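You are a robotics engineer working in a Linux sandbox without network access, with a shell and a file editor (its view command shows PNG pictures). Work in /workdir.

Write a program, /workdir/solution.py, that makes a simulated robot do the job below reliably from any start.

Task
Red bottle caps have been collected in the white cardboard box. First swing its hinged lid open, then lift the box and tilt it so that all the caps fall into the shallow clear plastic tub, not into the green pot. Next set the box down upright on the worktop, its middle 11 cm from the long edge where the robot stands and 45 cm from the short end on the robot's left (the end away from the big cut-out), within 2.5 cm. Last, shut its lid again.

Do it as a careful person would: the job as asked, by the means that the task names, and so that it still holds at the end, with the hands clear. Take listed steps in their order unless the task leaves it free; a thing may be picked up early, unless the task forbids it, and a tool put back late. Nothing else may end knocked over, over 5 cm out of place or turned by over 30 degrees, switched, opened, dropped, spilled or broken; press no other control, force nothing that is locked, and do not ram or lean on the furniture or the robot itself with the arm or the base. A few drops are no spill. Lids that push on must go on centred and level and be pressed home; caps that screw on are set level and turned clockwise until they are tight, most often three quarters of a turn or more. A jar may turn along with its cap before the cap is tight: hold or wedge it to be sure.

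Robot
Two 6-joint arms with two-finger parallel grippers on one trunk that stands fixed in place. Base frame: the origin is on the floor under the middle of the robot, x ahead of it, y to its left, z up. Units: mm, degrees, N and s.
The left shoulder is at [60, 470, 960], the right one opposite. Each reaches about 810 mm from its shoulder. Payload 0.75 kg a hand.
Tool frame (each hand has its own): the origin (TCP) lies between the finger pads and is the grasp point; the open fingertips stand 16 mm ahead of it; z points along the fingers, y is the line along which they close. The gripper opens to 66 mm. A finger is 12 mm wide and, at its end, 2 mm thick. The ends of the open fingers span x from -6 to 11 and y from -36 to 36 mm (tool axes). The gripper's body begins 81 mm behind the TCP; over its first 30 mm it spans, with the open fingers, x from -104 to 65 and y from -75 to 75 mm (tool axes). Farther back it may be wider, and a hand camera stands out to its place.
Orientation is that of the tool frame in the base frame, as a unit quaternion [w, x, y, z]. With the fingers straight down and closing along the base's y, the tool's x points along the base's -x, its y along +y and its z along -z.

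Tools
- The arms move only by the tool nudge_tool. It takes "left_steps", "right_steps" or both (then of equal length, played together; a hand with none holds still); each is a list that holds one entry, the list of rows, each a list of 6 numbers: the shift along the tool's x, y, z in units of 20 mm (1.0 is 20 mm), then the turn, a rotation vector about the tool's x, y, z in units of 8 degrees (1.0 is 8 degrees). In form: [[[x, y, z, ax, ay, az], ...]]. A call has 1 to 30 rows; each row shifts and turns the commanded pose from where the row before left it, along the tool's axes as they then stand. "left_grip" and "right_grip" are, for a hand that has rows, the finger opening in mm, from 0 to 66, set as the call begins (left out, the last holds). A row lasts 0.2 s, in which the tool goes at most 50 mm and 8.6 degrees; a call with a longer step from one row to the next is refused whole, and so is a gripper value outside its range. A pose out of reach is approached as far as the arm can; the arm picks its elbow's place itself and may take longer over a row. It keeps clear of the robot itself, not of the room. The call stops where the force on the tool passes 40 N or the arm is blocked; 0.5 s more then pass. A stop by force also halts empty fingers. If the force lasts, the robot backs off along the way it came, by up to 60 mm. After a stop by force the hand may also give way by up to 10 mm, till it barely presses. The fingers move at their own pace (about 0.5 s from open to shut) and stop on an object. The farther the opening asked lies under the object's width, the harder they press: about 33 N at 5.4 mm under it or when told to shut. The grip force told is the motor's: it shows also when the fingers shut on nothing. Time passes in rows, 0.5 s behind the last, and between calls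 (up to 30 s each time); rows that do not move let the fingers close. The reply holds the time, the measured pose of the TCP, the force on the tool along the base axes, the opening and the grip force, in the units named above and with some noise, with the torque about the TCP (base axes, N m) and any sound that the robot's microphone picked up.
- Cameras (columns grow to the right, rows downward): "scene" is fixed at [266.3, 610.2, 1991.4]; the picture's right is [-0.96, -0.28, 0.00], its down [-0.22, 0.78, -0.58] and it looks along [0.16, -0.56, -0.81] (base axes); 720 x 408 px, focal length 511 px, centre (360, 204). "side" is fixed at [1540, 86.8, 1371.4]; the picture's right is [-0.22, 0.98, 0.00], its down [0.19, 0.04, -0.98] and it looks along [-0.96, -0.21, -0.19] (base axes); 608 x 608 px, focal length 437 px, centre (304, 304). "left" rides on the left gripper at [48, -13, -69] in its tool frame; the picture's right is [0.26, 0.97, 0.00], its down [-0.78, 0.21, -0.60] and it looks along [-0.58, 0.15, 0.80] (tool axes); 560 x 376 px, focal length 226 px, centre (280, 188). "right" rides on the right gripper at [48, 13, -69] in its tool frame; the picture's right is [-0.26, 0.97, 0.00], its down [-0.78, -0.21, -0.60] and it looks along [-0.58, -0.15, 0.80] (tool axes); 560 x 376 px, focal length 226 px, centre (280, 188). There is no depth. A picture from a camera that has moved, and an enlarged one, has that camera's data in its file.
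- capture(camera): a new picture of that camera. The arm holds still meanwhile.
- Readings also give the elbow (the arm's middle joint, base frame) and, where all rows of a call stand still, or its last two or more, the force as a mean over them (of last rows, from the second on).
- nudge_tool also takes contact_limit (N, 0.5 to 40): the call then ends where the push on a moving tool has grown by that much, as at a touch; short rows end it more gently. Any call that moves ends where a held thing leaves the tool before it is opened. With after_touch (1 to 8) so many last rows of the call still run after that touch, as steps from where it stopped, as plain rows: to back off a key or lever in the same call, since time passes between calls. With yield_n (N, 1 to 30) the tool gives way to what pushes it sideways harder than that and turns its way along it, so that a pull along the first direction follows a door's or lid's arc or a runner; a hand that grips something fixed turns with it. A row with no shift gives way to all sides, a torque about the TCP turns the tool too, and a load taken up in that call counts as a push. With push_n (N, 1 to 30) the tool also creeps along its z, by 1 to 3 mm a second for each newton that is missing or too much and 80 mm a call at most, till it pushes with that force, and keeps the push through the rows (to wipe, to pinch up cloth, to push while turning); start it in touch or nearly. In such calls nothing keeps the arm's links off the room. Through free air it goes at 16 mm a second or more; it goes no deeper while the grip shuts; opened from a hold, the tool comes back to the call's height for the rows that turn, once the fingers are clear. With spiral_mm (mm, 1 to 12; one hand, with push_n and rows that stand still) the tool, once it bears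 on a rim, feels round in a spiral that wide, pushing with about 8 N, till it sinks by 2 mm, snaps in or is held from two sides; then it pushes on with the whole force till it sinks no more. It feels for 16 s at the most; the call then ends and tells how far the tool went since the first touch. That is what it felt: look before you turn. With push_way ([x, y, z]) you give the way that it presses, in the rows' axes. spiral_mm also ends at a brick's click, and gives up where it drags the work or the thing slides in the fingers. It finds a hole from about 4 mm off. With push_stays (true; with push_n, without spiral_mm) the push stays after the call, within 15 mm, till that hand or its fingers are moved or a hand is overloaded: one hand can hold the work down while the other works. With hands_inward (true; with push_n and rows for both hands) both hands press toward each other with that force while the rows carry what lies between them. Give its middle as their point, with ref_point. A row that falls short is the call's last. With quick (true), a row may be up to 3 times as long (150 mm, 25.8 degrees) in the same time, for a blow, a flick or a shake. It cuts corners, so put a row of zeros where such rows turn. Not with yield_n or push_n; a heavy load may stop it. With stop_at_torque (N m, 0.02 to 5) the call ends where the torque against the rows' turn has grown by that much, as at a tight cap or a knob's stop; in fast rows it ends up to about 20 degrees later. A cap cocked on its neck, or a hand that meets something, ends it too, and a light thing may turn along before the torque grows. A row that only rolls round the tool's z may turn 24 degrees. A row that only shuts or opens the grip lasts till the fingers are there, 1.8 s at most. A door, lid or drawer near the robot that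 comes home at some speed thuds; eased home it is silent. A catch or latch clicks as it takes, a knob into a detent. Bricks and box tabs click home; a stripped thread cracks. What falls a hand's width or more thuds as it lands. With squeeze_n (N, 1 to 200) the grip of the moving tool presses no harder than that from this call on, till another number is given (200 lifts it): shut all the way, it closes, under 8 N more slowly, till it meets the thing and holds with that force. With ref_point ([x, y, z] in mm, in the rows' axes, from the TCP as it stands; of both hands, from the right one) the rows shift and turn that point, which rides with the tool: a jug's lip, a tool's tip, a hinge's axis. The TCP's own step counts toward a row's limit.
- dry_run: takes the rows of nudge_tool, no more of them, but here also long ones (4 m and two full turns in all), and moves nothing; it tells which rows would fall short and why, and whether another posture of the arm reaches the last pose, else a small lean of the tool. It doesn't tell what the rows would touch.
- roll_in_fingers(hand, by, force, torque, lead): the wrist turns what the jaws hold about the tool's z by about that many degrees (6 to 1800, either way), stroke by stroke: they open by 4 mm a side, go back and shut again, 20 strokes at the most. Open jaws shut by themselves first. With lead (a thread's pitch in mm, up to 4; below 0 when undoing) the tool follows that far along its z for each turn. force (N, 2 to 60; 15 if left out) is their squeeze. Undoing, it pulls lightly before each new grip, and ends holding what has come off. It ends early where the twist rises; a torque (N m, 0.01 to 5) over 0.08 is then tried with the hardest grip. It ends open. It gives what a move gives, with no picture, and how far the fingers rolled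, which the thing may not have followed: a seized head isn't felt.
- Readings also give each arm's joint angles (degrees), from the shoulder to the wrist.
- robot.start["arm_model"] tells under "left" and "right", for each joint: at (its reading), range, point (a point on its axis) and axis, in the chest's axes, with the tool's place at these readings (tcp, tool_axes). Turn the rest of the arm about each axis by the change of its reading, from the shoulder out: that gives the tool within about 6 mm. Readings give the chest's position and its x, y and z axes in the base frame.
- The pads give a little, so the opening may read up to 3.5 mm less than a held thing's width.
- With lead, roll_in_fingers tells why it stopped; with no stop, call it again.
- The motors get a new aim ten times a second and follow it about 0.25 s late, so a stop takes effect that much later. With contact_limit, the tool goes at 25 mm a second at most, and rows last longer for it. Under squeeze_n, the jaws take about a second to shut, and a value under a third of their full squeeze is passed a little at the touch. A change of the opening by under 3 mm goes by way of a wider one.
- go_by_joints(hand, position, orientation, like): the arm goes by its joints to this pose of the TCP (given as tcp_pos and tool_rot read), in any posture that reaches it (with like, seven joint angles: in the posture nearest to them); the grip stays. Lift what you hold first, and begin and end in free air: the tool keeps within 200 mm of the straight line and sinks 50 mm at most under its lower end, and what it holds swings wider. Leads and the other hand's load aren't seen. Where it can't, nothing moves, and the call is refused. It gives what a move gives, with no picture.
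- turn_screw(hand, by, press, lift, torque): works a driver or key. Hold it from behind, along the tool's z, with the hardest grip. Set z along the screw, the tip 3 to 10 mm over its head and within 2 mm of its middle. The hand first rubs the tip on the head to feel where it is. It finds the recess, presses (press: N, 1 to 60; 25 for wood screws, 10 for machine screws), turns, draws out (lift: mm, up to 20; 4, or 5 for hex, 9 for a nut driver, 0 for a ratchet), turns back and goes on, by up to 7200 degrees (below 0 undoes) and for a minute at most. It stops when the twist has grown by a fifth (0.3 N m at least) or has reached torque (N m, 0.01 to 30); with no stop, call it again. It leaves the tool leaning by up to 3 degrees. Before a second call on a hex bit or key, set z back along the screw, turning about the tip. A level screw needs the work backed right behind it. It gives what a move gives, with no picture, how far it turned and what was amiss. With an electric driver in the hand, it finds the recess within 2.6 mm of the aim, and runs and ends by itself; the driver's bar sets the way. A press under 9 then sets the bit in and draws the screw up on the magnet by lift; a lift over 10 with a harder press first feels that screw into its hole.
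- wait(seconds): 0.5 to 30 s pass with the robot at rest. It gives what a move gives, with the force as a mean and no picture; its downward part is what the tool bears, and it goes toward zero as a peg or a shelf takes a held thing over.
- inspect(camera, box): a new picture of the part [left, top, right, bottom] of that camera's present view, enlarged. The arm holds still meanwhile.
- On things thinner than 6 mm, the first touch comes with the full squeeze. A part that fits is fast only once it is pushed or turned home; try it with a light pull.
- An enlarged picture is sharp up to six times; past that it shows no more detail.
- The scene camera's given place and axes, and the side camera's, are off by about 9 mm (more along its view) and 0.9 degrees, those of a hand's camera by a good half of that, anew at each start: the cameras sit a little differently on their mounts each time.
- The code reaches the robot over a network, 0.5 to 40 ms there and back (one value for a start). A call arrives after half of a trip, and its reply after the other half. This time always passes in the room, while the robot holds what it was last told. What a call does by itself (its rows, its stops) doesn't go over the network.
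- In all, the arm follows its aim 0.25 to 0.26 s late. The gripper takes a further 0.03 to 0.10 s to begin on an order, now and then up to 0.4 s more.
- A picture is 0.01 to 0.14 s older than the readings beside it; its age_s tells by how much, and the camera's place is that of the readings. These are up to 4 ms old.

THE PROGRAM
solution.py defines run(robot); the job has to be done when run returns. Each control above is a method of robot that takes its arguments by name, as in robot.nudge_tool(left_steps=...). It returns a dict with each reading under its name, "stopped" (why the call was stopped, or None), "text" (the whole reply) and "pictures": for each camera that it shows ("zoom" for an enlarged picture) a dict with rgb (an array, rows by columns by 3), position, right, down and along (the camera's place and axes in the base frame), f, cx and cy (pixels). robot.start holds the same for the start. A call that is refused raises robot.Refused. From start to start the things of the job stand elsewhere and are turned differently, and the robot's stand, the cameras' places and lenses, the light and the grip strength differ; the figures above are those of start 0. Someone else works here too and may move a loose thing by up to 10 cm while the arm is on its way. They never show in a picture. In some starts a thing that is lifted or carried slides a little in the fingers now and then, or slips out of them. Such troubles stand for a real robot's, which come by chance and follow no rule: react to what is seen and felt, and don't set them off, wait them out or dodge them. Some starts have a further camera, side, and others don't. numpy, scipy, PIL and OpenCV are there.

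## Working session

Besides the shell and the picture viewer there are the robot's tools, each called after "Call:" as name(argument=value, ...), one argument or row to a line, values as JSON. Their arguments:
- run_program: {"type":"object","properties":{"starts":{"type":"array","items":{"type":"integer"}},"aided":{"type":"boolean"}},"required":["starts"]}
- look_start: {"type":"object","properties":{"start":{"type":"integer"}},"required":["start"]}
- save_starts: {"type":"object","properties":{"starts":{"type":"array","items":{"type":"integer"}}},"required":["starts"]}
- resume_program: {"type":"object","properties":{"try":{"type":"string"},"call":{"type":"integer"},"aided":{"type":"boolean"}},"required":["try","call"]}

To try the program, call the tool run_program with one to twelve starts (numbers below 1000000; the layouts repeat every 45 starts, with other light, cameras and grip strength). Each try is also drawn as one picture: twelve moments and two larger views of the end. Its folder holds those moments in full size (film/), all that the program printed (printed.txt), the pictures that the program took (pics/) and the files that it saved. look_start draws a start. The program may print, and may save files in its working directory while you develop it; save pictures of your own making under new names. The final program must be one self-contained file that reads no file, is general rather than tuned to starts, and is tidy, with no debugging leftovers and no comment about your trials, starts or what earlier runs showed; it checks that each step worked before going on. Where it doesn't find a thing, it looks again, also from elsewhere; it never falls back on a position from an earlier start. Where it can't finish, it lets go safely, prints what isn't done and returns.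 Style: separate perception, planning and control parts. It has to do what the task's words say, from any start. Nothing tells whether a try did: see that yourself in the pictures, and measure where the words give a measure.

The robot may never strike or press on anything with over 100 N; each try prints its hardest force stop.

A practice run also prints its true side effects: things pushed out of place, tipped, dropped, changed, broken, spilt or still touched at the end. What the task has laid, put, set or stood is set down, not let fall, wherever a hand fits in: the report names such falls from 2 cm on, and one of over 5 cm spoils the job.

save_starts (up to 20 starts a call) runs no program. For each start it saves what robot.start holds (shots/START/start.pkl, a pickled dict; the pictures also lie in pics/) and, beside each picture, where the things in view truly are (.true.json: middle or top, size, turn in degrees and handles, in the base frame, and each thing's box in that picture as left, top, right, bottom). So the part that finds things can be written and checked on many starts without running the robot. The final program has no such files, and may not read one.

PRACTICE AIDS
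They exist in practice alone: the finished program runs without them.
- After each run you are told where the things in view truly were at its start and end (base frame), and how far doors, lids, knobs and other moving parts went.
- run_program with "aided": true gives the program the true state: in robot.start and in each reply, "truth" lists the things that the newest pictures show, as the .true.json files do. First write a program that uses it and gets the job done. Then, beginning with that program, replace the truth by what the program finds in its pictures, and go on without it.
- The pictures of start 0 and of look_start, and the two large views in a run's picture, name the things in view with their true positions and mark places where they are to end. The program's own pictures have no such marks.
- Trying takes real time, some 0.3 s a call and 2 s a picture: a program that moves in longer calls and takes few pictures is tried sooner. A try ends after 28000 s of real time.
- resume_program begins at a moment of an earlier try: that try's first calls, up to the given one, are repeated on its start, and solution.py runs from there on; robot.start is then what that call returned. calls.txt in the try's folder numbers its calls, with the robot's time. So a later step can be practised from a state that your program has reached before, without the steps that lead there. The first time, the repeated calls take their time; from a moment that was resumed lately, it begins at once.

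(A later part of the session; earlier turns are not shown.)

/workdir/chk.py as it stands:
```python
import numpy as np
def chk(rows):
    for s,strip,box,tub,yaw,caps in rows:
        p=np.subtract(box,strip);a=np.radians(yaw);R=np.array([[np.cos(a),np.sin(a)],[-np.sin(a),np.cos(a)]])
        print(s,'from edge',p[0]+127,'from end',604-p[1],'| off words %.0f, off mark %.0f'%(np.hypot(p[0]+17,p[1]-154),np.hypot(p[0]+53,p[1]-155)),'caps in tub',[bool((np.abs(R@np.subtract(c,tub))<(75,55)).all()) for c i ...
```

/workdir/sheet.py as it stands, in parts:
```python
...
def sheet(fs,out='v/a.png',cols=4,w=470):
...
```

Call:
run_program(
  starts=[2258,2305,2352,2398,2448,2503,2556,2607,2653,2692,2721,2778],
)

```text
start 2258: the program ran to its end; ended at 254 s after 190 calls; force stops 0; side effects: none; picture: runs/030_start2258/film.png
truly, at the start (base frame, mm): white hinge box lid middle [544.0, 25.0, 1020.0], turned to -0.0 degrees (shut 0.0, open 150.0); white hinge box middle [544.0, 28.0, 969.0], turned 0.0 degrees; plastic drip tub middle [403.0, 253.0, 945.0], turned -118.0 degrees; near worktop back strip top [443.0, -155.0, 920.0], turned 90.0 degrees; empty parts tub middle [601.0, -270.0, 955.0], turned 90.0 degrees
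truly, at the end (base frame, mm): white hinge box lid middle [410.0, -3.0, 1020.0], turned to -0.0 degrees (shut 0.0, open 150.0); white hinge box middle [410.0, 0.0, 969.0], turned 0.0 degrees; plastic drip tub middle [402.0, 252.0, 945.0], turned -117.0 degrees; brush wash bottle cap middle [370.0, 264.0, 932.0], turned -120.0 degrees; brush wash bottle cap middle [347.0, 220.0, 940.0], turned 56.0 degrees; near worktop back strip top [443.0, -155.0, 920.0], turned 90.0 degrees; empty parts tub middle [601.0, -270.0, 955.0], turned 90.0 degrees
truly, parts that move: white hinge box lid turns from 0 (shut) to 150 (open) degrees: -0 at the start, -0 to 150 on the way, -0 at the end; pull-out oak board slides from 0 (shut) to 300 (open) mm: 0 at the start, 0 to 0 on the way, 0 at the end
Done: the caps are in the tub, and the box stands shut at its place.

start 2305: the program ran to its end; ended at 296 s after 208 calls; force stops 0; side effects: none; picture: runs/030_start2305/film.png
truly, at the start (base frame, mm): white hinge box lid middle [574.0, -142.0, 1020.0], turned to -0.0 degrees (shut 0.0, open 150.0); white hinge box middle [574.0, -145.0, 969.0], turned 180.0 degrees; plastic drip tub middle [462.0, 46.0, 945.0], turned 62.0 degrees; near worktop back strip top [443.0, -355.0, 920.0], turned 90.0 degrees; empty parts tub middle [697.0, -470.0, 955.0], turned 90.0 degrees
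truly, at the end (base frame, mm): white hinge box lid middle [404.0, -194.0, 1020.0], turned to -0.0 degrees (shut 0.0, open 150.0); white hinge box middle [404.0, -197.0, 969.0], turned 180.0 degrees; plastic drip tub middle [462.0, 46.0, 945.0], turned 62.0 degrees; brush wash bottle cap middle [419.0, 9.0, 940.0], turned -107.0 degrees; brush wash bottle cap middle [441.0, 69.0, 932.0], turned -46.0 degrees; near worktop back strip top [443.0, -355.0, 920.0], turned 90.0 degrees
truly, parts that move: white hinge box lid turns from 0 (shut) to 150 (open) degrees: -0 at the start, -0 to 150 on the way, -0 at the end; pull-out oak board slides from 0 (shut) to 300 (open) mm: 0 at the start, 0 to 0 on the way, 0 at the end
Done: the caps are in the tub, and the box stands shut at its place.

start 2352: the program ran to its end; ended at 188 s after 140 calls; force stops 0; side effects: none; picture: runs/030_start2352/film.png
truly, at the start (base frame, mm): white hinge box lid middle [490.0, -87.0, 1020.0], turned to -0.0 degrees (shut 0.0, open 150.0); white hinge box middle [487.0, -87.0, 969.0], turned 90.0 degrees; plastic drip tub middle [417.0, 130.0, 945.0], turned -76.0 degrees; near worktop back strip top [393.0, -305.0, 920.0], turned 90.0 degrees; empty parts tub middle [562.0, -420.0, 955.0], turned 90.0 degrees
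truly, at the end (base frame, mm): white hinge box lid middle [355.0, -151.0, 1020.0], turned to -0.0 degrees (shut 0.0, open 150.0); white hinge box middle [355.0, -154.0, 969.0], turned -179.0 degrees; plastic drip tub middle [417.0, 130.0, 945.0], turned -75.0 degrees; brush wash bottle cap middle [398.0, 71.0, 932.0], turned -165.0 degrees; brush wash bottle cap middle [434.0, 140.0, 932.0], turned 81.0 degrees; near worktop back strip top [393.0, -305.0, 920.0], turned 90.0 degrees; empty parts tub middle [562.0, -420.0, 955.0], turned 90.0 degrees
truly, parts that move: white hinge box lid turns from 0 (shut) to 150 (open) degrees: -0 at the start, -0 to 136.7 on the way, -0 at the end; pull-out oak board slides from 0 (shut) to 300 (open) mm: 0 at the start, 0 to 0 on the way, 0 at the end
Done: the caps are in the tub, and the box stands shut at its place.

start 2398: the program ran to its end; ended at 204 s after 163 calls; force stops 0; side effects: none; picture: runs/030_start2398/film.png
truly, at the start (base frame, mm): white hinge box lid middle [557.0, -53.0, 1020.0], turned to -0.0 degrees (shut 0.0, open 150.0); white hinge box middle [557.0, -56.0, 969.0], turned 180.0 degrees; plastic drip tub middle [459.0, 206.0, 945.0], turned 114.0 degrees; near worktop back strip top [493.0, -205.0, 920.0], turned 90.0 degrees; empty parts tub middle [600.0, -388.0, 955.0], turned 90.0 degrees
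truly, at the end (base frame, mm): white hinge box lid middle [459.0, -49.0, 1020.0], turned to -0.0 degrees (shut 0.0, open 150.0); white hinge box middle [459.0, -52.0, 969.0], turned 180.0 degrees; plastic drip tub middle [460.0, 206.0, 945.0], turned 113.0 degrees; brush wash bottle cap middle [429.0, 194.0, 932.0], turned 115.0 degrees; brush wash bottle cap middle [472.0, 208.0, 932.0], turned 111.0 degrees; near worktop back strip top [493.0, -205.0, 920.0], turned 90.0 degrees; empty parts tub middle [600.0, -388.0, 955.0], turned 90.0 degrees
truly, parts that move: white hinge box lid turns from 0 (shut) to 150 (open) degrees: -0 at the start, -0 to 149.9 on the way, -0 at the end; pull-out oak board slides from 0 (shut) to 300 (open) mm: 0 at the start, 0 to 0 on the way, 0 at the end
Done: the caps are in the tub, and the box stands shut at its place.

start 2448: the program ran to its end; ended at 285 s after 192 calls; force stops 0; side effects: none; picture: runs/030_start2448/film.png
truly, at the start (base frame, mm): white hinge box lid middle [467.0, -158.0, 1020.0], turned to -0.0 degrees (shut 0.0, open 150.0); white hinge box middle [464.0, -158.0, 969.0], turned 89.0 degrees; plastic drip tub middle [438.0, 234.0, 945.0], turned 67.0 degrees; near worktop back strip top [493.0, -205.0, 920.0], turned 90.0 degrees; empty parts tub middle [600.0, -380.0, 955.0], turned 90.0 degrees
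truly, at the end (base frame, mm): white hinge box lid middle [458.0, -48.0, 1020.0], turned to -0.0 degrees (shut 0.0, open 150.0); white hinge box middle [458.0, -51.0, 969.0], turned -180.0 degrees; plastic drip tub middle [438.0, 234.0, 945.0], turned 67.0 degrees; brush wash bottle cap middle [490.0, 270.0, 932.0], turned -36.0 degrees; brush wash bottle cap middle [467.0, 230.0, 932.0], turned -87.0 degrees; near worktop back strip top [493.0, -205.0, 920.0], turned 90.0 degrees; empty parts tub middle [600.0, -380.0, 955.0], turned 90.0 degrees
truly, parts that move: white hinge box lid turns from 0 (shut) to 150 (open) degrees: -0 at the start, -0 to 144.8 on the way, -0 at the end
Done: the caps are in the tub, and the box stands shut at its place.

start 2503: the program ran to its end; ended at 293 s after 226 calls; force stops 0; side effects: none; picture: runs/030_start2503/film.png
truly, at the start (base frame, mm): white hinge box lid middle [518.0, -111.0, 1020.0], turned to -0.0 degrees (shut 0.0, open 150.0); white hinge box middle [518.0, -114.0, 969.0], turned 180.0 degrees; plastic drip tub middle [577.0, 185.0, 945.0], turned 177.0 degrees; near worktop back strip top [593.0, -305.0, 920.0], turned 90.0 degrees; empty parts tub middle [662.0, -420.0, 955.0], turned 90.0 degrees
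truly, at the end (base frame, mm): white hinge box lid middle [558.0, -147.0, 1020.0], turned to -0.0 degrees (shut 0.0, open 150.0); white hinge box middle [558.0, -150.0, 969.0], turned -180.0 degrees; plastic drip tub middle [577.0, 184.0, 945.0], turned 177.0 degrees; brush wash bottle cap middle [546.0, 179.0, 932.0], turned 129.0 degrees; brush wash bottle cap middle [596.0, 155.0, 932.0], turned 168.0 degrees; near worktop back strip top [593.0, -305.0, 920.0], turned 90.0 degrees; empty parts tub middle [662.0, -420.0, 955.0], turned 90.0 degrees
truly, parts that move: white hinge box lid turns from 0 (shut) to 150 (open) degrees: -0 at the start, -0 to 150 on the way, -0 at the end; pull-out oak board slides from 0 (shut) to 300 (open) mm: 0 at the start, 0 to 0 on the way, 0 at the end
Done: the caps are in the tub, and the box stands shut at its place.

start 2556: the program ran to its end; ended at 267 s after 211 calls; force stops 0; side effects: none; picture: runs/030_start2556/film.png
truly, at the start (base frame, mm): white hinge box lid middle [467.0, -92.0, 1020.0], turned to -0.0 degrees (shut 0.0, open 150.0); white hinge box middle [470.0, -92.0, 969.0], turned -90.0 degrees; plastic drip tub middle [491.0, 168.0, 945.0], turned -133.0 degrees; near worktop back strip top [443.0, -355.0, 920.0], turned 90.0 degrees; empty parts tub middle [550.0, -412.0, 955.0], turned 90.0 degrees
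truly, at the end (base frame, mm): white hinge box lid middle [408.0, -198.0, 1020.0], turned to -0.0 degrees (shut 0.0, open 150.0); white hinge box middle [408.0, -201.0, 969.0], turned -179.0 degrees; plastic drip tub middle [492.0, 167.0, 945.0], turned -134.0 degrees; brush wash bottle cap middle [524.0, 166.0, 932.0], turned 103.0 degrees; brush wash bottle cap middle [485.0, 151.0, 932.0], turned 145.0 degrees; near worktop back strip top [443.0, -355.0, 920.0], turned 90.0 degrees; empty parts tub middle [550.0, -412.0, 955.0], turned 90.0 degrees
truly, parts that move: white hinge box lid turns from 0 (shut) to 150 (open) degrees: -0 at the start, -0 to 150 on the way, -0 at the end; pull-out oak board slides from 0 (shut) to 300 (open) mm: 0 at the start, 0 to 0 on the way, 0 at the end
Done: the caps are in the tub, and the box stands shut at its place.

start 2607: the program ran to its end; ended at 229 s after 180 calls; force stops 0; side effects: none; picture: runs/030_start2607/film.png
truly, at the start (base frame, mm): white hinge box lid middle [506.0, -39.0, 1020.0], turned to -0.0 degrees (shut 0.0, open 150.0); white hinge box middle [503.0, -39.0, 969.0], turned 90.0 degrees; plastic drip tub middle [469.0, 280.0, 945.0], turned -97.0 degrees; near worktop back strip top [443.0, -255.0, 920.0], turned 90.0 degrees; empty parts tub middle [585.0, -370.0, 955.0], turned 90.0 degrees
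truly, at the end (base frame, mm): white hinge box lid middle [407.0, -98.0, 1020.0], turned to -0.0 degrees (shut 0.0, open 150.0); white hinge box middle [407.0, -101.0, 969.0], turned -180.0 degrees; plastic drip tub middle [469.0, 280.0, 945.0], turned -97.0 degrees; brush wash bottle cap middle [456.0, 289.0, 940.0], turned 118.0 degrees; brush wash bottle cap middle [511.0, 325.0, 941.0], turned 87.0 degrees; near worktop back strip top [443.0, -255.0, 920.0], turned 90.0 degrees; empty parts tub middle [585.0, -370.0, 955.0], turned 90.0 degrees
truly, parts that move: white hinge box lid turns from 0 (shut) to 150 (open) degrees: -0 at the start, -0 to 150 on the way, -0 at the end; pull-out oak board slides from 0 (shut) to 300 (open) mm: 0 at the start, 0 to 0 on the way, 0 at the end
Done: the caps are in the tub, and the box stands shut at its place.

start 2653: the program ran to its end; ended at 189 s after 136 calls; force stops 0; side effects: none; picture: runs/030_start2653/film.png
truly, at the start (base frame, mm): white hinge box lid middle [504.0, 76.0, 1020.0], turned to -0.0 degrees (shut 0.0, open 150.0); white hinge box middle [501.0, 76.0, 969.0], turned 90.0 degrees; plastic drip tub middle [535.0, 284.0, 945.0], turned -130.0 degrees; near worktop back strip top [493.0, -105.0, 920.0], turned 90.0 degrees
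truly, at the end (base frame, mm): white hinge box lid middle [460.0, 51.0, 1020.0], turned to -0.0 degrees (shut 0.0, open 150.0); white hinge box middle [457.0, 51.0, 969.0], turned 90.0 degrees; plastic drip tub middle [533.0, 287.0, 945.0], turned -130.0 degrees; brush wash bottle cap middle [543.0, 343.0, 940.0], turned -102.0 degrees; brush wash bottle cap middle [522.0, 305.0, 932.0], turned 33.0 degrees; near worktop back strip top [493.0, -105.0, 920.0], turned 90.0 degrees
truly, parts that move: white hinge box lid turns from 0 (shut) to 150 (open) degrees: -0 at the start, -0 to 136.8 on the way, -0 at the end; pull-out oak board slides from 0 (shut) to 300 (open) mm: 0 at the start, 0 to 0 on the way, 0 at the end
Done: the caps are in the tub, and the box stands shut at its place.

start 2692: the program ran to its end; ended at 178 s after 136 calls; force stops 0; side effects: none; picture: runs/030_start2692/film.png
truly, at the start (base frame, mm): white hinge box lid middle [417.0, -158.0, 1020.0], turned to -0.0 degrees (shut 0.0, open 150.0); white hinge box middle [420.0, -158.0, 969.0], turned -90.0 degrees; plastic drip tub middle [455.0, 112.0, 945.0], turned 75.0 degrees; near worktop back strip top [393.0, -305.0, 920.0], turned 90.0 degrees; empty parts tub middle [500.0, -478.0, 955.0], turned 90.0 degrees
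truly, at the end (base frame, mm): white hinge box lid middle [356.0, -143.0, 1020.0], turned to -0.0 degrees (shut 0.0, open 150.0); white hinge box middle [356.0, -146.0, 969.0], turned 179.0 degrees; plastic drip tub middle [454.0, 112.0, 945.0], turned 75.0 degrees; brush wash bottle cap middle [475.0, 74.0, 932.0], turned 165.0 degrees; brush wash bottle cap middle [465.0, 122.0, 940.0], turned 87.0 degrees; near worktop back strip top [393.0, -305.0, 920.0], turned 90.0 degrees; empty parts tub middle [500.0, -478.0, 955.0], turned 90.0 degrees
truly, parts that move: white hinge box lid turns from 0 (shut) to 150 (open) degrees: -0 at the start, -0 to 150 on the way, -0 at the end; pull-out oak board slides from 0 (shut) to 300 (open) mm: 0 at the start, 0 to 0 on the way, 0 at the end
Done: the caps are in the tub, and the box stands shut at its place.

start 2721: the program ran to its end; ended at 180 s after 142 calls; force stops 0; side effects: none; picture: runs/030_start2721/film.png
truly, at the start (base frame, mm): white hinge box lid middle [479.0, 94.0, 1020.0], turned to -0.0 degrees (shut 0.0, open 150.0); white hinge box middle [482.0, 94.0, 969.0], turned -89.0 degrees; plastic drip tub middle [442.0, 295.0, 945.0], turned -12.0 degrees; near worktop back strip top [493.0, -155.0, 920.0], turned 90.0 degrees; empty parts tub middle [600.0, -239.0, 955.0], turned 90.0 degrees
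truly, at the end (base frame, mm): white hinge box lid middle [456.0, -2.0, 1020.0], turned to -0.0 degrees (shut 0.0, open 150.0); white hinge box middle [459.0, -2.0, 969.0], turned -92.0 degrees; plastic drip tub middle [440.0, 294.0, 945.0], turned -12.0 degrees; brush wash bottle cap middle [438.0, 264.0, 932.0], turned -101.0 degrees; brush wash bottle cap middle [406.0, 294.0, 932.0], turned 122.0 degrees; near worktop back strip top [493.0, -155.0, 920.0], turned 90.0 degrees; empty parts tub middle [600.0, -239.0, 955.0], turned 90.0 degrees
truly, parts that move: white hinge box lid turns from 0 (shut) to 150 (open) degrees: -0 at the start, -0 to 142.9 on the way, -0 at the end; pull-out oak board slides from 0 (shut) to 300 (open) mm: 0 at the start, 0 to 0 on the way, 0 at the end
Done: the caps are in the tub, and the box stands shut at its place.

start 2778: the program ran to its end; ended at 179 s after 140 calls; force stops 0; side effects: none; picture: runs/030_start2778/film.png
truly, at the start (base frame, mm): white hinge box lid middle [467.0, -103.0, 1020.0], turned to -0.0 degrees (shut 0.0, open 150.0); white hinge box middle [470.0, -103.0, 969.0], turned -90.0 degrees; plastic drip tub middle [412.0, 179.0, 945.0], turned 148.0 degrees; near worktop back strip top [443.0, -355.0, 920.0], turned 90.0 degrees; empty parts tub middle [550.0, -423.0, 955.0], turned 90.0 degrees
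truly, at the end (base frame, mm): white hinge box lid middle [404.0, -201.0, 1020.0], turned to -0.0 degrees (shut 0.0, open 150.0); white hinge box middle [407.0, -202.0, 969.0], turned -105.0 degrees; plastic drip tub middle [411.0, 179.0, 945.0], turned 148.0 degrees; brush wash bottle cap middle [406.0, 206.0, 940.0], turned 24.0 degrees; brush wash bottle cap middle [349.0, 179.0, 940.0], turned 114.0 degrees; near worktop back strip top [443.0, -355.0, 920.0], turned 90.0 degrees; empty parts tub middle [550.0, -423.0, 955.0], turned 90.0 degrees
truly, parts that move: white hinge box lid turns from 0 (shut) to 150 (open) degrees: -0 at the start, -0 to 140.6 on the way, -0 at the end; pull-out oak board slides from 0 (shut) to 300 (open) mm: 0 at the start, 0 to 0 on the way, 0 at the end
Done: the caps are in the tub, and the box stands shut at its place.
```

```bash
cd /workdir && cmp solution.py final_v2.py && echo "solution == final_v2" && python3 - <<'EOF'
from chk import chk
chk([
(2258,(443,-155),(410,0),(402,252),-117,[(370,264),(347,220)]),
(2305,(443,-355),(404,-197),(462,46),62,[(419,9),(441,69)]),
(2352,(393,-305),(355,-154),(417,130),-75,[(398,71),(434,140)]),
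(2398,(493,-205),(459,-52),(460,206),113,[(429,194),(472,208)]),
(2448,(493,-205),(458,-51),(438,234),67,[(490,270),(467,230)]),
(2503,(593,-305),(558,-150),(577,184),177,[(546,179),(596,155)]),
(2556,(443,-355),(408,-201),(492,167),-134,[(524,166),(485,151)]),
(2607,(443,-255),(407,-101),(469,280),-97,[(456,289),(511,325)]),
(2653,(493,-105),(457,51),(533,287),-130,[(543,343),(522,305)]),
(2692,(393,-305),(356,-146),(454,112),75,[(475,74),(465,122)]),
(2721,(493,-155),(459,-2),(440,294),-12,[(438,264),(406,294)]),
(2778,(443,-355),(407,-202),(411,179),148,[(406,206),(349,179)]),
])
EOF
ls runs/030_start2448 runs/030_start2448/film; cat sheet.py
```

```text
solution == final_v2
2258 from edge 94 from end 449 | off words 16, off mark 20 caps in tub [True, True]
2305 from edge 88 from end 446 | off words 22, off mark 14 caps in tub [True, True]
2352 from edge 89 from end 453 | off words 21, off mark 16 caps in tub [True, True]
2398 from edge 93 from end 451 | off words 17, off mark 19 caps in tub [True, True]
2448 from edge 92 from end 450 | off words 18, off mark 18 caps in tub [True, True]
2503 from edge 92 from end 449 | off words 18, off mark 18 caps in tub [True, True]
2556 from edge 92 from end 450 | off words 18, off mark 18 caps in tub [True, True]
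2607 from edge 91 from end 450 | off words 19, off mark 17 caps in tub [True, True]
2653 from edge 91 from end 448 | off words 19, off mark 17 caps in tub [True, True]
2692 from edge 90 from end 445 | off words 21, off mark 16 caps in tub [True, True]
2721 from edge 93 from end 451 | off words 17, off mark 19 caps in tub [True, True]
2778 from edge 91 from end 451 | off words 19, off mark 17 caps in tub [True, True]
runs/030_start2448:
calls.txt
film
film.png
pics
printed.txt
solution.py

runs/030_start2448/film:
00_0s.png
01_7s.png
02_30s.png
03_48s.png
04_65s.png
05_79s.png
06_115s.png
07_144s.png
08_177s.png
09_208s.png
10_247s.png
11_285s.png
import sys,glob,cv2,numpy as np
def sheet(fs,out='v/a.png',cols=4,w=470):
    ims=[]
    for f in fs:
        im=cv2.imread(f);k=w/max(im.shape[:2]);im=cv2.resize(im,None,fx=k,fy=k,interpolation=cv2.INTER_AREA if k<1 else cv2.INTER_CUBIC)
        cv2.putText(im,f.split('/')[-1][:-4],(4,16),0,.55,(0,255,255),2);ims.append(im)
    rows=[]
    for i in range(0,len(ims),cols):
        r=ims[i:i+cols];H=max(x.shape[0] for x in r);R=np.zeros((H,w*cols,3),np.uint8)
        for j,x in enumerate(r): R[:x.shape[0],j*w:j*w+x.shape[1]]=x[:,:w]
        rows.append(R)
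    cv2.imwrite(out,np.vstack(rows))
if __name__=='__main__':
    d=glob.glob(f'runs/{sys.argv[1]}*')[0]
    fs=sorted(f for f in glob.glob(d+'/pics/*.png') if not f.split('/')[-1].startswith('000'))
    print([f.split('/')[-1] for f in fs])
    a=sys.argv[2:]
    if a: fs=eval('fs['+a[0]+']') if ':' in a[0] else [fs[int(i)] for i in a[0].split(',')]
    sheet(fs,cols=int(a[1]) if len(a)>1 else 4,w=int(a[2]) if len(a)>2 else 400)
```

View /workdir/runs/030_start2448/film.png

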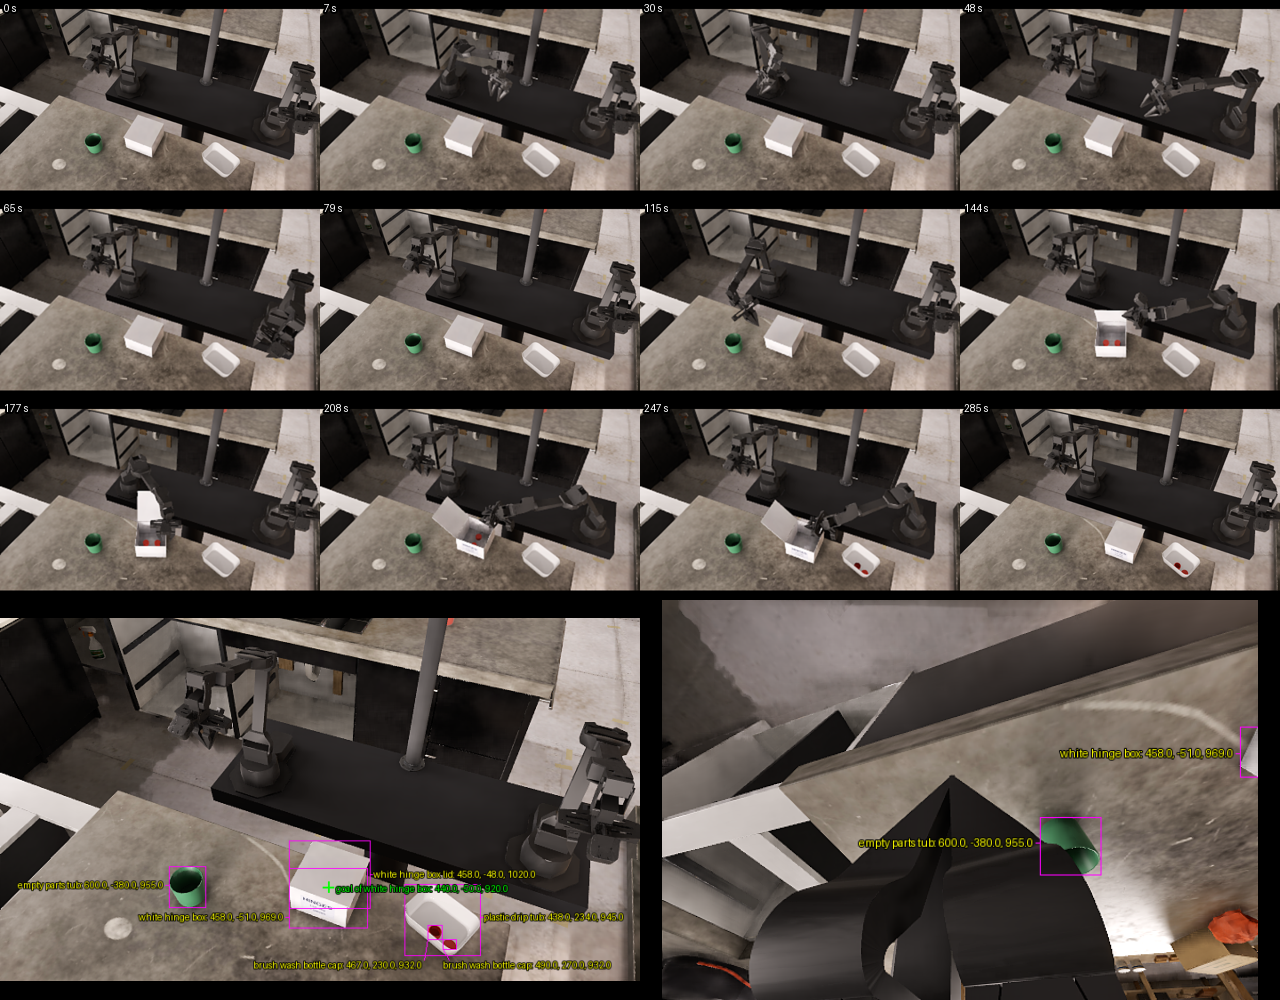

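```bash
cd /workdir; python3 - <<'EOF'
import glob,cv2,shutil,os
from sheet import sheet
os.makedirs('v/end',exist_ok=True);fs=[]
for d in sorted(glob.glob('runs/030_*')):
    f=sorted(glob.glob(d+'/film/11_*'))[0];o='v/end/'+d.split('start')[1]+'.png';shutil.copy(f,o);fs.append(o)
sheet(fs,'v/ends030.png',cols=3,w=520)
EOF
head -5 runs/030_start2503/calls.txt | cut -c1-260; for d in runs/030_*; do echo "$d $(cmp -s $d/solution.py solution.py && echo same) | $(cat $d/printed.txt | tail -1) | $(grep -c -i -E 'slip|left the|stopp|blocked' $d/calls.txt)"; done; cat src/e_shove.py
```

```text
1 0.1 s capture
2 1.4 s capture
3 1.4 s inspect
4 1.5 s inspect
5 1.5 s inspect
runs/030_start2258 same | Done: the caps are in the tub, and the box stands shut at its place. | 0
runs/030_start2305 same | Done: the caps are in the tub, and the box stands shut at its place. | 0
runs/030_start2352 same | Done: the caps are in the tub, and the box stands shut at its place. | 0
runs/030_start2398 same | Done: the caps are in the tub, and the box stands shut at its place. | 0
runs/030_start2448 same | Done: the caps are in the tub, and the box stands shut at its place. | 0
runs/030_start2503 same | Done: the caps are in the tub, and the box stands shut at its place. | 0
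runs/030_start2556 same | Done: the caps are in the tub, and the box stands shut at its place. | 0
runs/030_start2607 same | Done: the caps are in the tub, and the box stands shut at its place. | 0
runs/030_start2653 same | Done: the caps are in the tub, and the box stands shut at its place. | 0
runs/030_start2692 same | Done: the caps are in the tub, and the box stands shut at its place. | 0
runs/030_start2721 same | Done: the caps are in the tub, and the box stands shut at its place. | 0
runs/030_start2778 same | Done: the caps are in the tub, and the box stands shut at its place. | 0


# ---------------------------------------------------------------- planning: sliding a box that is out of easy reach

Shove = collections.namedtuple("Shove", "cost model poses box")


def slide(contact, way, length, steps=4):
    """Poses of the box, in its first frame, as a fingertip that sticks at contact moves straight on."""
    frame, frames, arm = np.eye(4), [np.eye(4)], np.array([-contact[1], contact[0]])
    for _ in range(4 * steps):
        force = np.linalg.solve(np.eye(2) + np.outer(arm, arm) / 85.0 ** 2, frame[:2, :2].T @ way[:2] * length / (4 * steps))
        frame = frame @ pose(turn(2, np.degrees(arm @ force / 85.0 ** 2)), (*force, 0))
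        frames.append(frame)
    return np.array(frames[::4])


@functools.cache
def shoves(outward, lid):
    """Pushes at a wall, in the box's frame: for each, the box's poses and the tool's choices."""
    balls, found = hand_balls(0.0, outward), []
    parts, rest = [body_block(np.eye(4)), lid_block(np.eye(4), lid)], balls[:, 2] < -10
    for wall, along, slant, length in itertools.product((0, 90, 180, 270), (-55, 0, 55), (-30, 0, 30), (45, 90)):
        contact, off = turn(2, wall) @ (BOX_HALF + 3, along, 65), turn(2, wall) @ (25, 0, 0)
        way = turn(2, wall + 180 + slant)[:, 0]
        boxes = slide(contact, way, length)
        tips = contact + np.linspace(0, length, len(boxes))[:, None] * way
        tips = np.array([tips[0] + off + 80 * UP, tips[0] + off, *tips, tips[-1] + off, tips[-1] + off + 80 * UP])
        tools = np.array([tool_at_tip(pointing(azimuth, dip), tips) for azimuth in range(0, 360, 15) for dip in (35, 50, 65)])
        centres = apply(inverse(boxes[[0, 0, *range(len(boxes)), -1, -1]]) @ tools, balls[rest, :3])
        room = clearance(centres, balls[rest, 3], parts, floor=False).min(-1)
        if room.max() > 2:
            found.append((boxes, tools[room > 2]))
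    return found


def shove_choices(models, box, lid, near, blocks):
    """The shoves that an arm can make and that leave the box well on the worktop and clear of the other things."""
    choices = []
    for model in models:
        for boxes, tools in shoves(model.outward, lid):
            boxes, tools = box @ boxes, box @ tools
            room = clearance(apply(boxes, load_points((lid,))), 0.0, blocks[model.hand], floor=False)
            if room[-1] > 25 and room.min() > min(room[0], 25) - 2 and boxes[-1, 0, 3] > min(near + 70, box[0, 3]):
                cost = arm_cost(model, tools, 0.0, blocks[model.hand])
                choices.append(Shove(cost.min(), model, tools[cost.argmin()], boxes[-1]))
    return [choice for choice in choices if np.isfinite(choice.cost)]


def plan_shove(models, box, lid, near, blocks, planner, full, ceiling=6.0):
    """The shove after which opening and carrying are easiest; its cost is that of all three."""
    choices = shove_choices(models, box, lid, near, blocks)
    if not choices:
        return Shove(np.inf, None, None, None)
    boxes = np.array([choice.box for choice in choices])
    costs = np.minimum(planner.costs_from(boxes, full), ceiling) + [0.5 * choice.cost for choice in choices]
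    costs += np.linalg.norm(boxes[:, :2, 3] - box[:2, 3], axis=1) / 70
    costs += np.linalg.norm(boxes[:, :2, 3] - planner.goals[0, :2, 3] + (60, 0), axis=1) / 400
    best = Shove(np.inf, None, None, None)
    for i in np.argsort(costs):
        if costs[i] < best.cost:
            opening = min(plan_opening(models, boxes[i], lid, blocks).cost, ceiling) if lid < OPEN_ENOUGH else 0.0
            best = min(best, choices[i]._replace(cost=costs[i] + opening), key=lambda s: s.cost)
    return best
```

View /workdir/v/ends030.png

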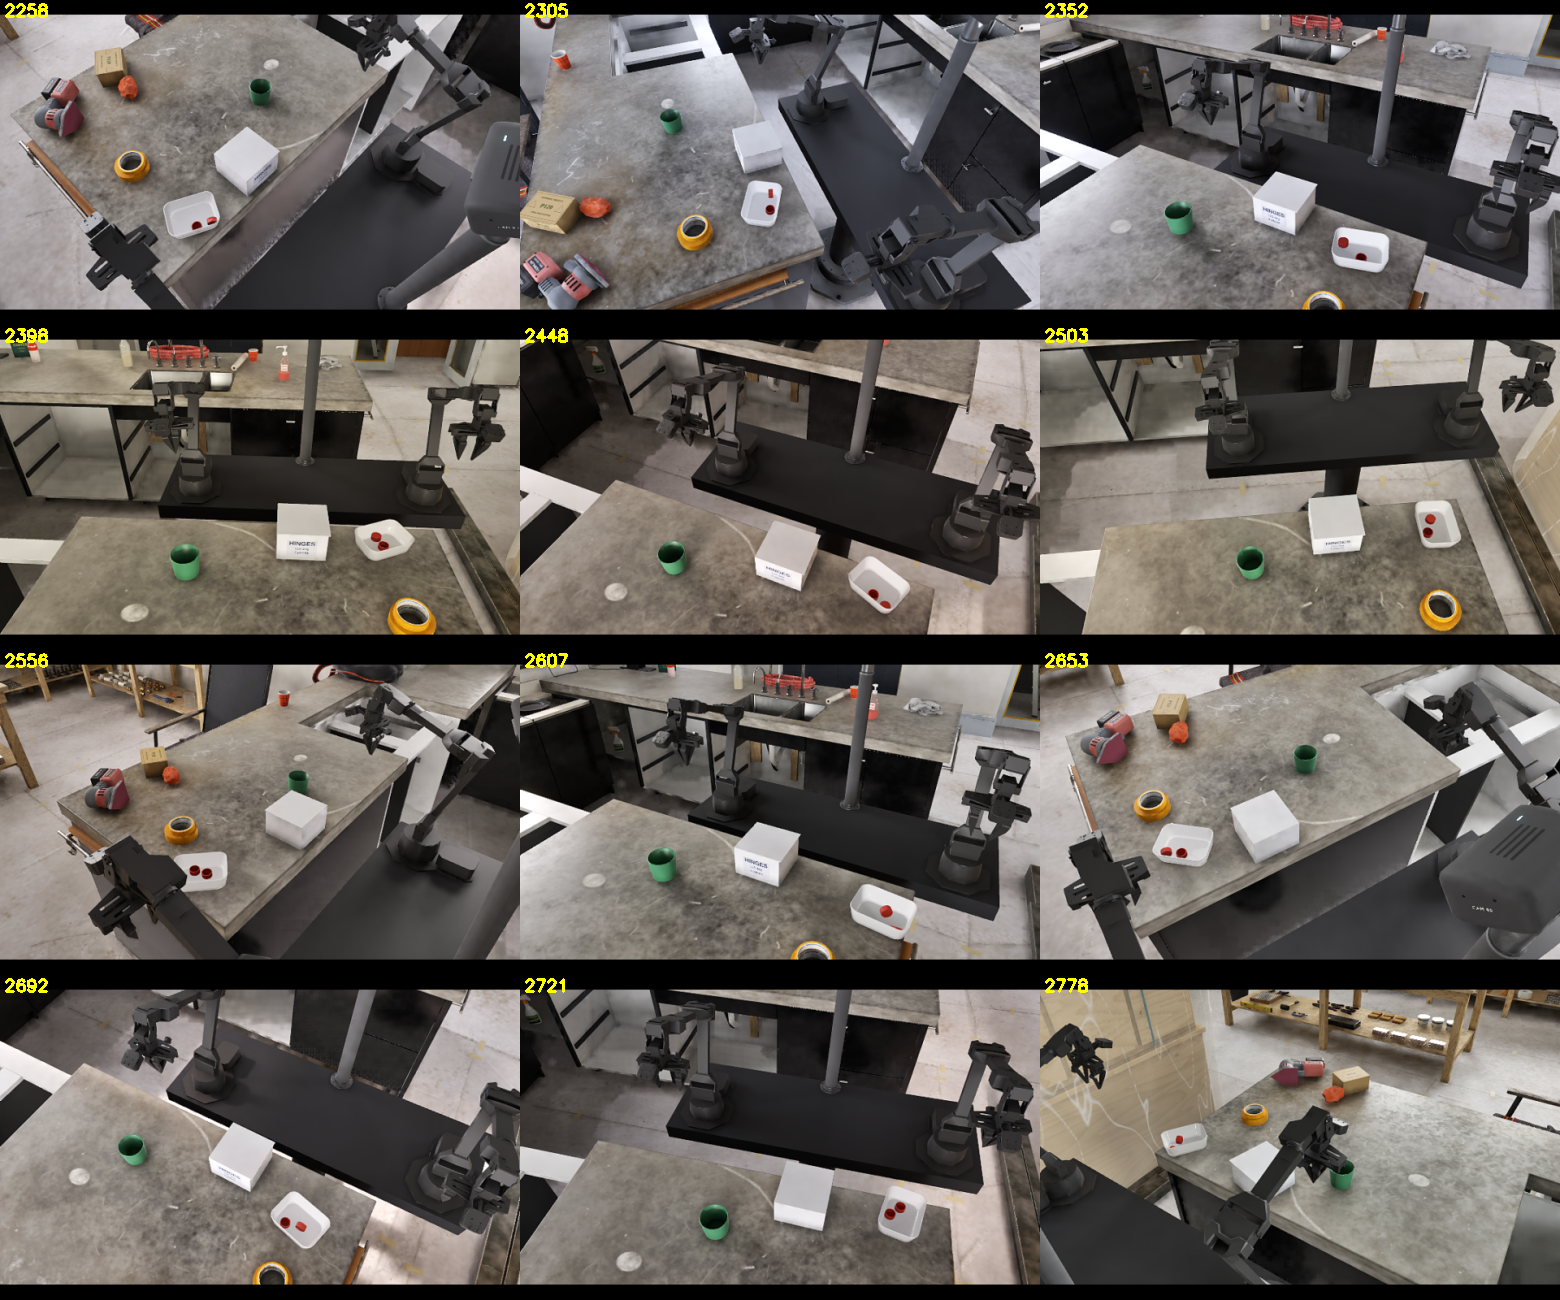

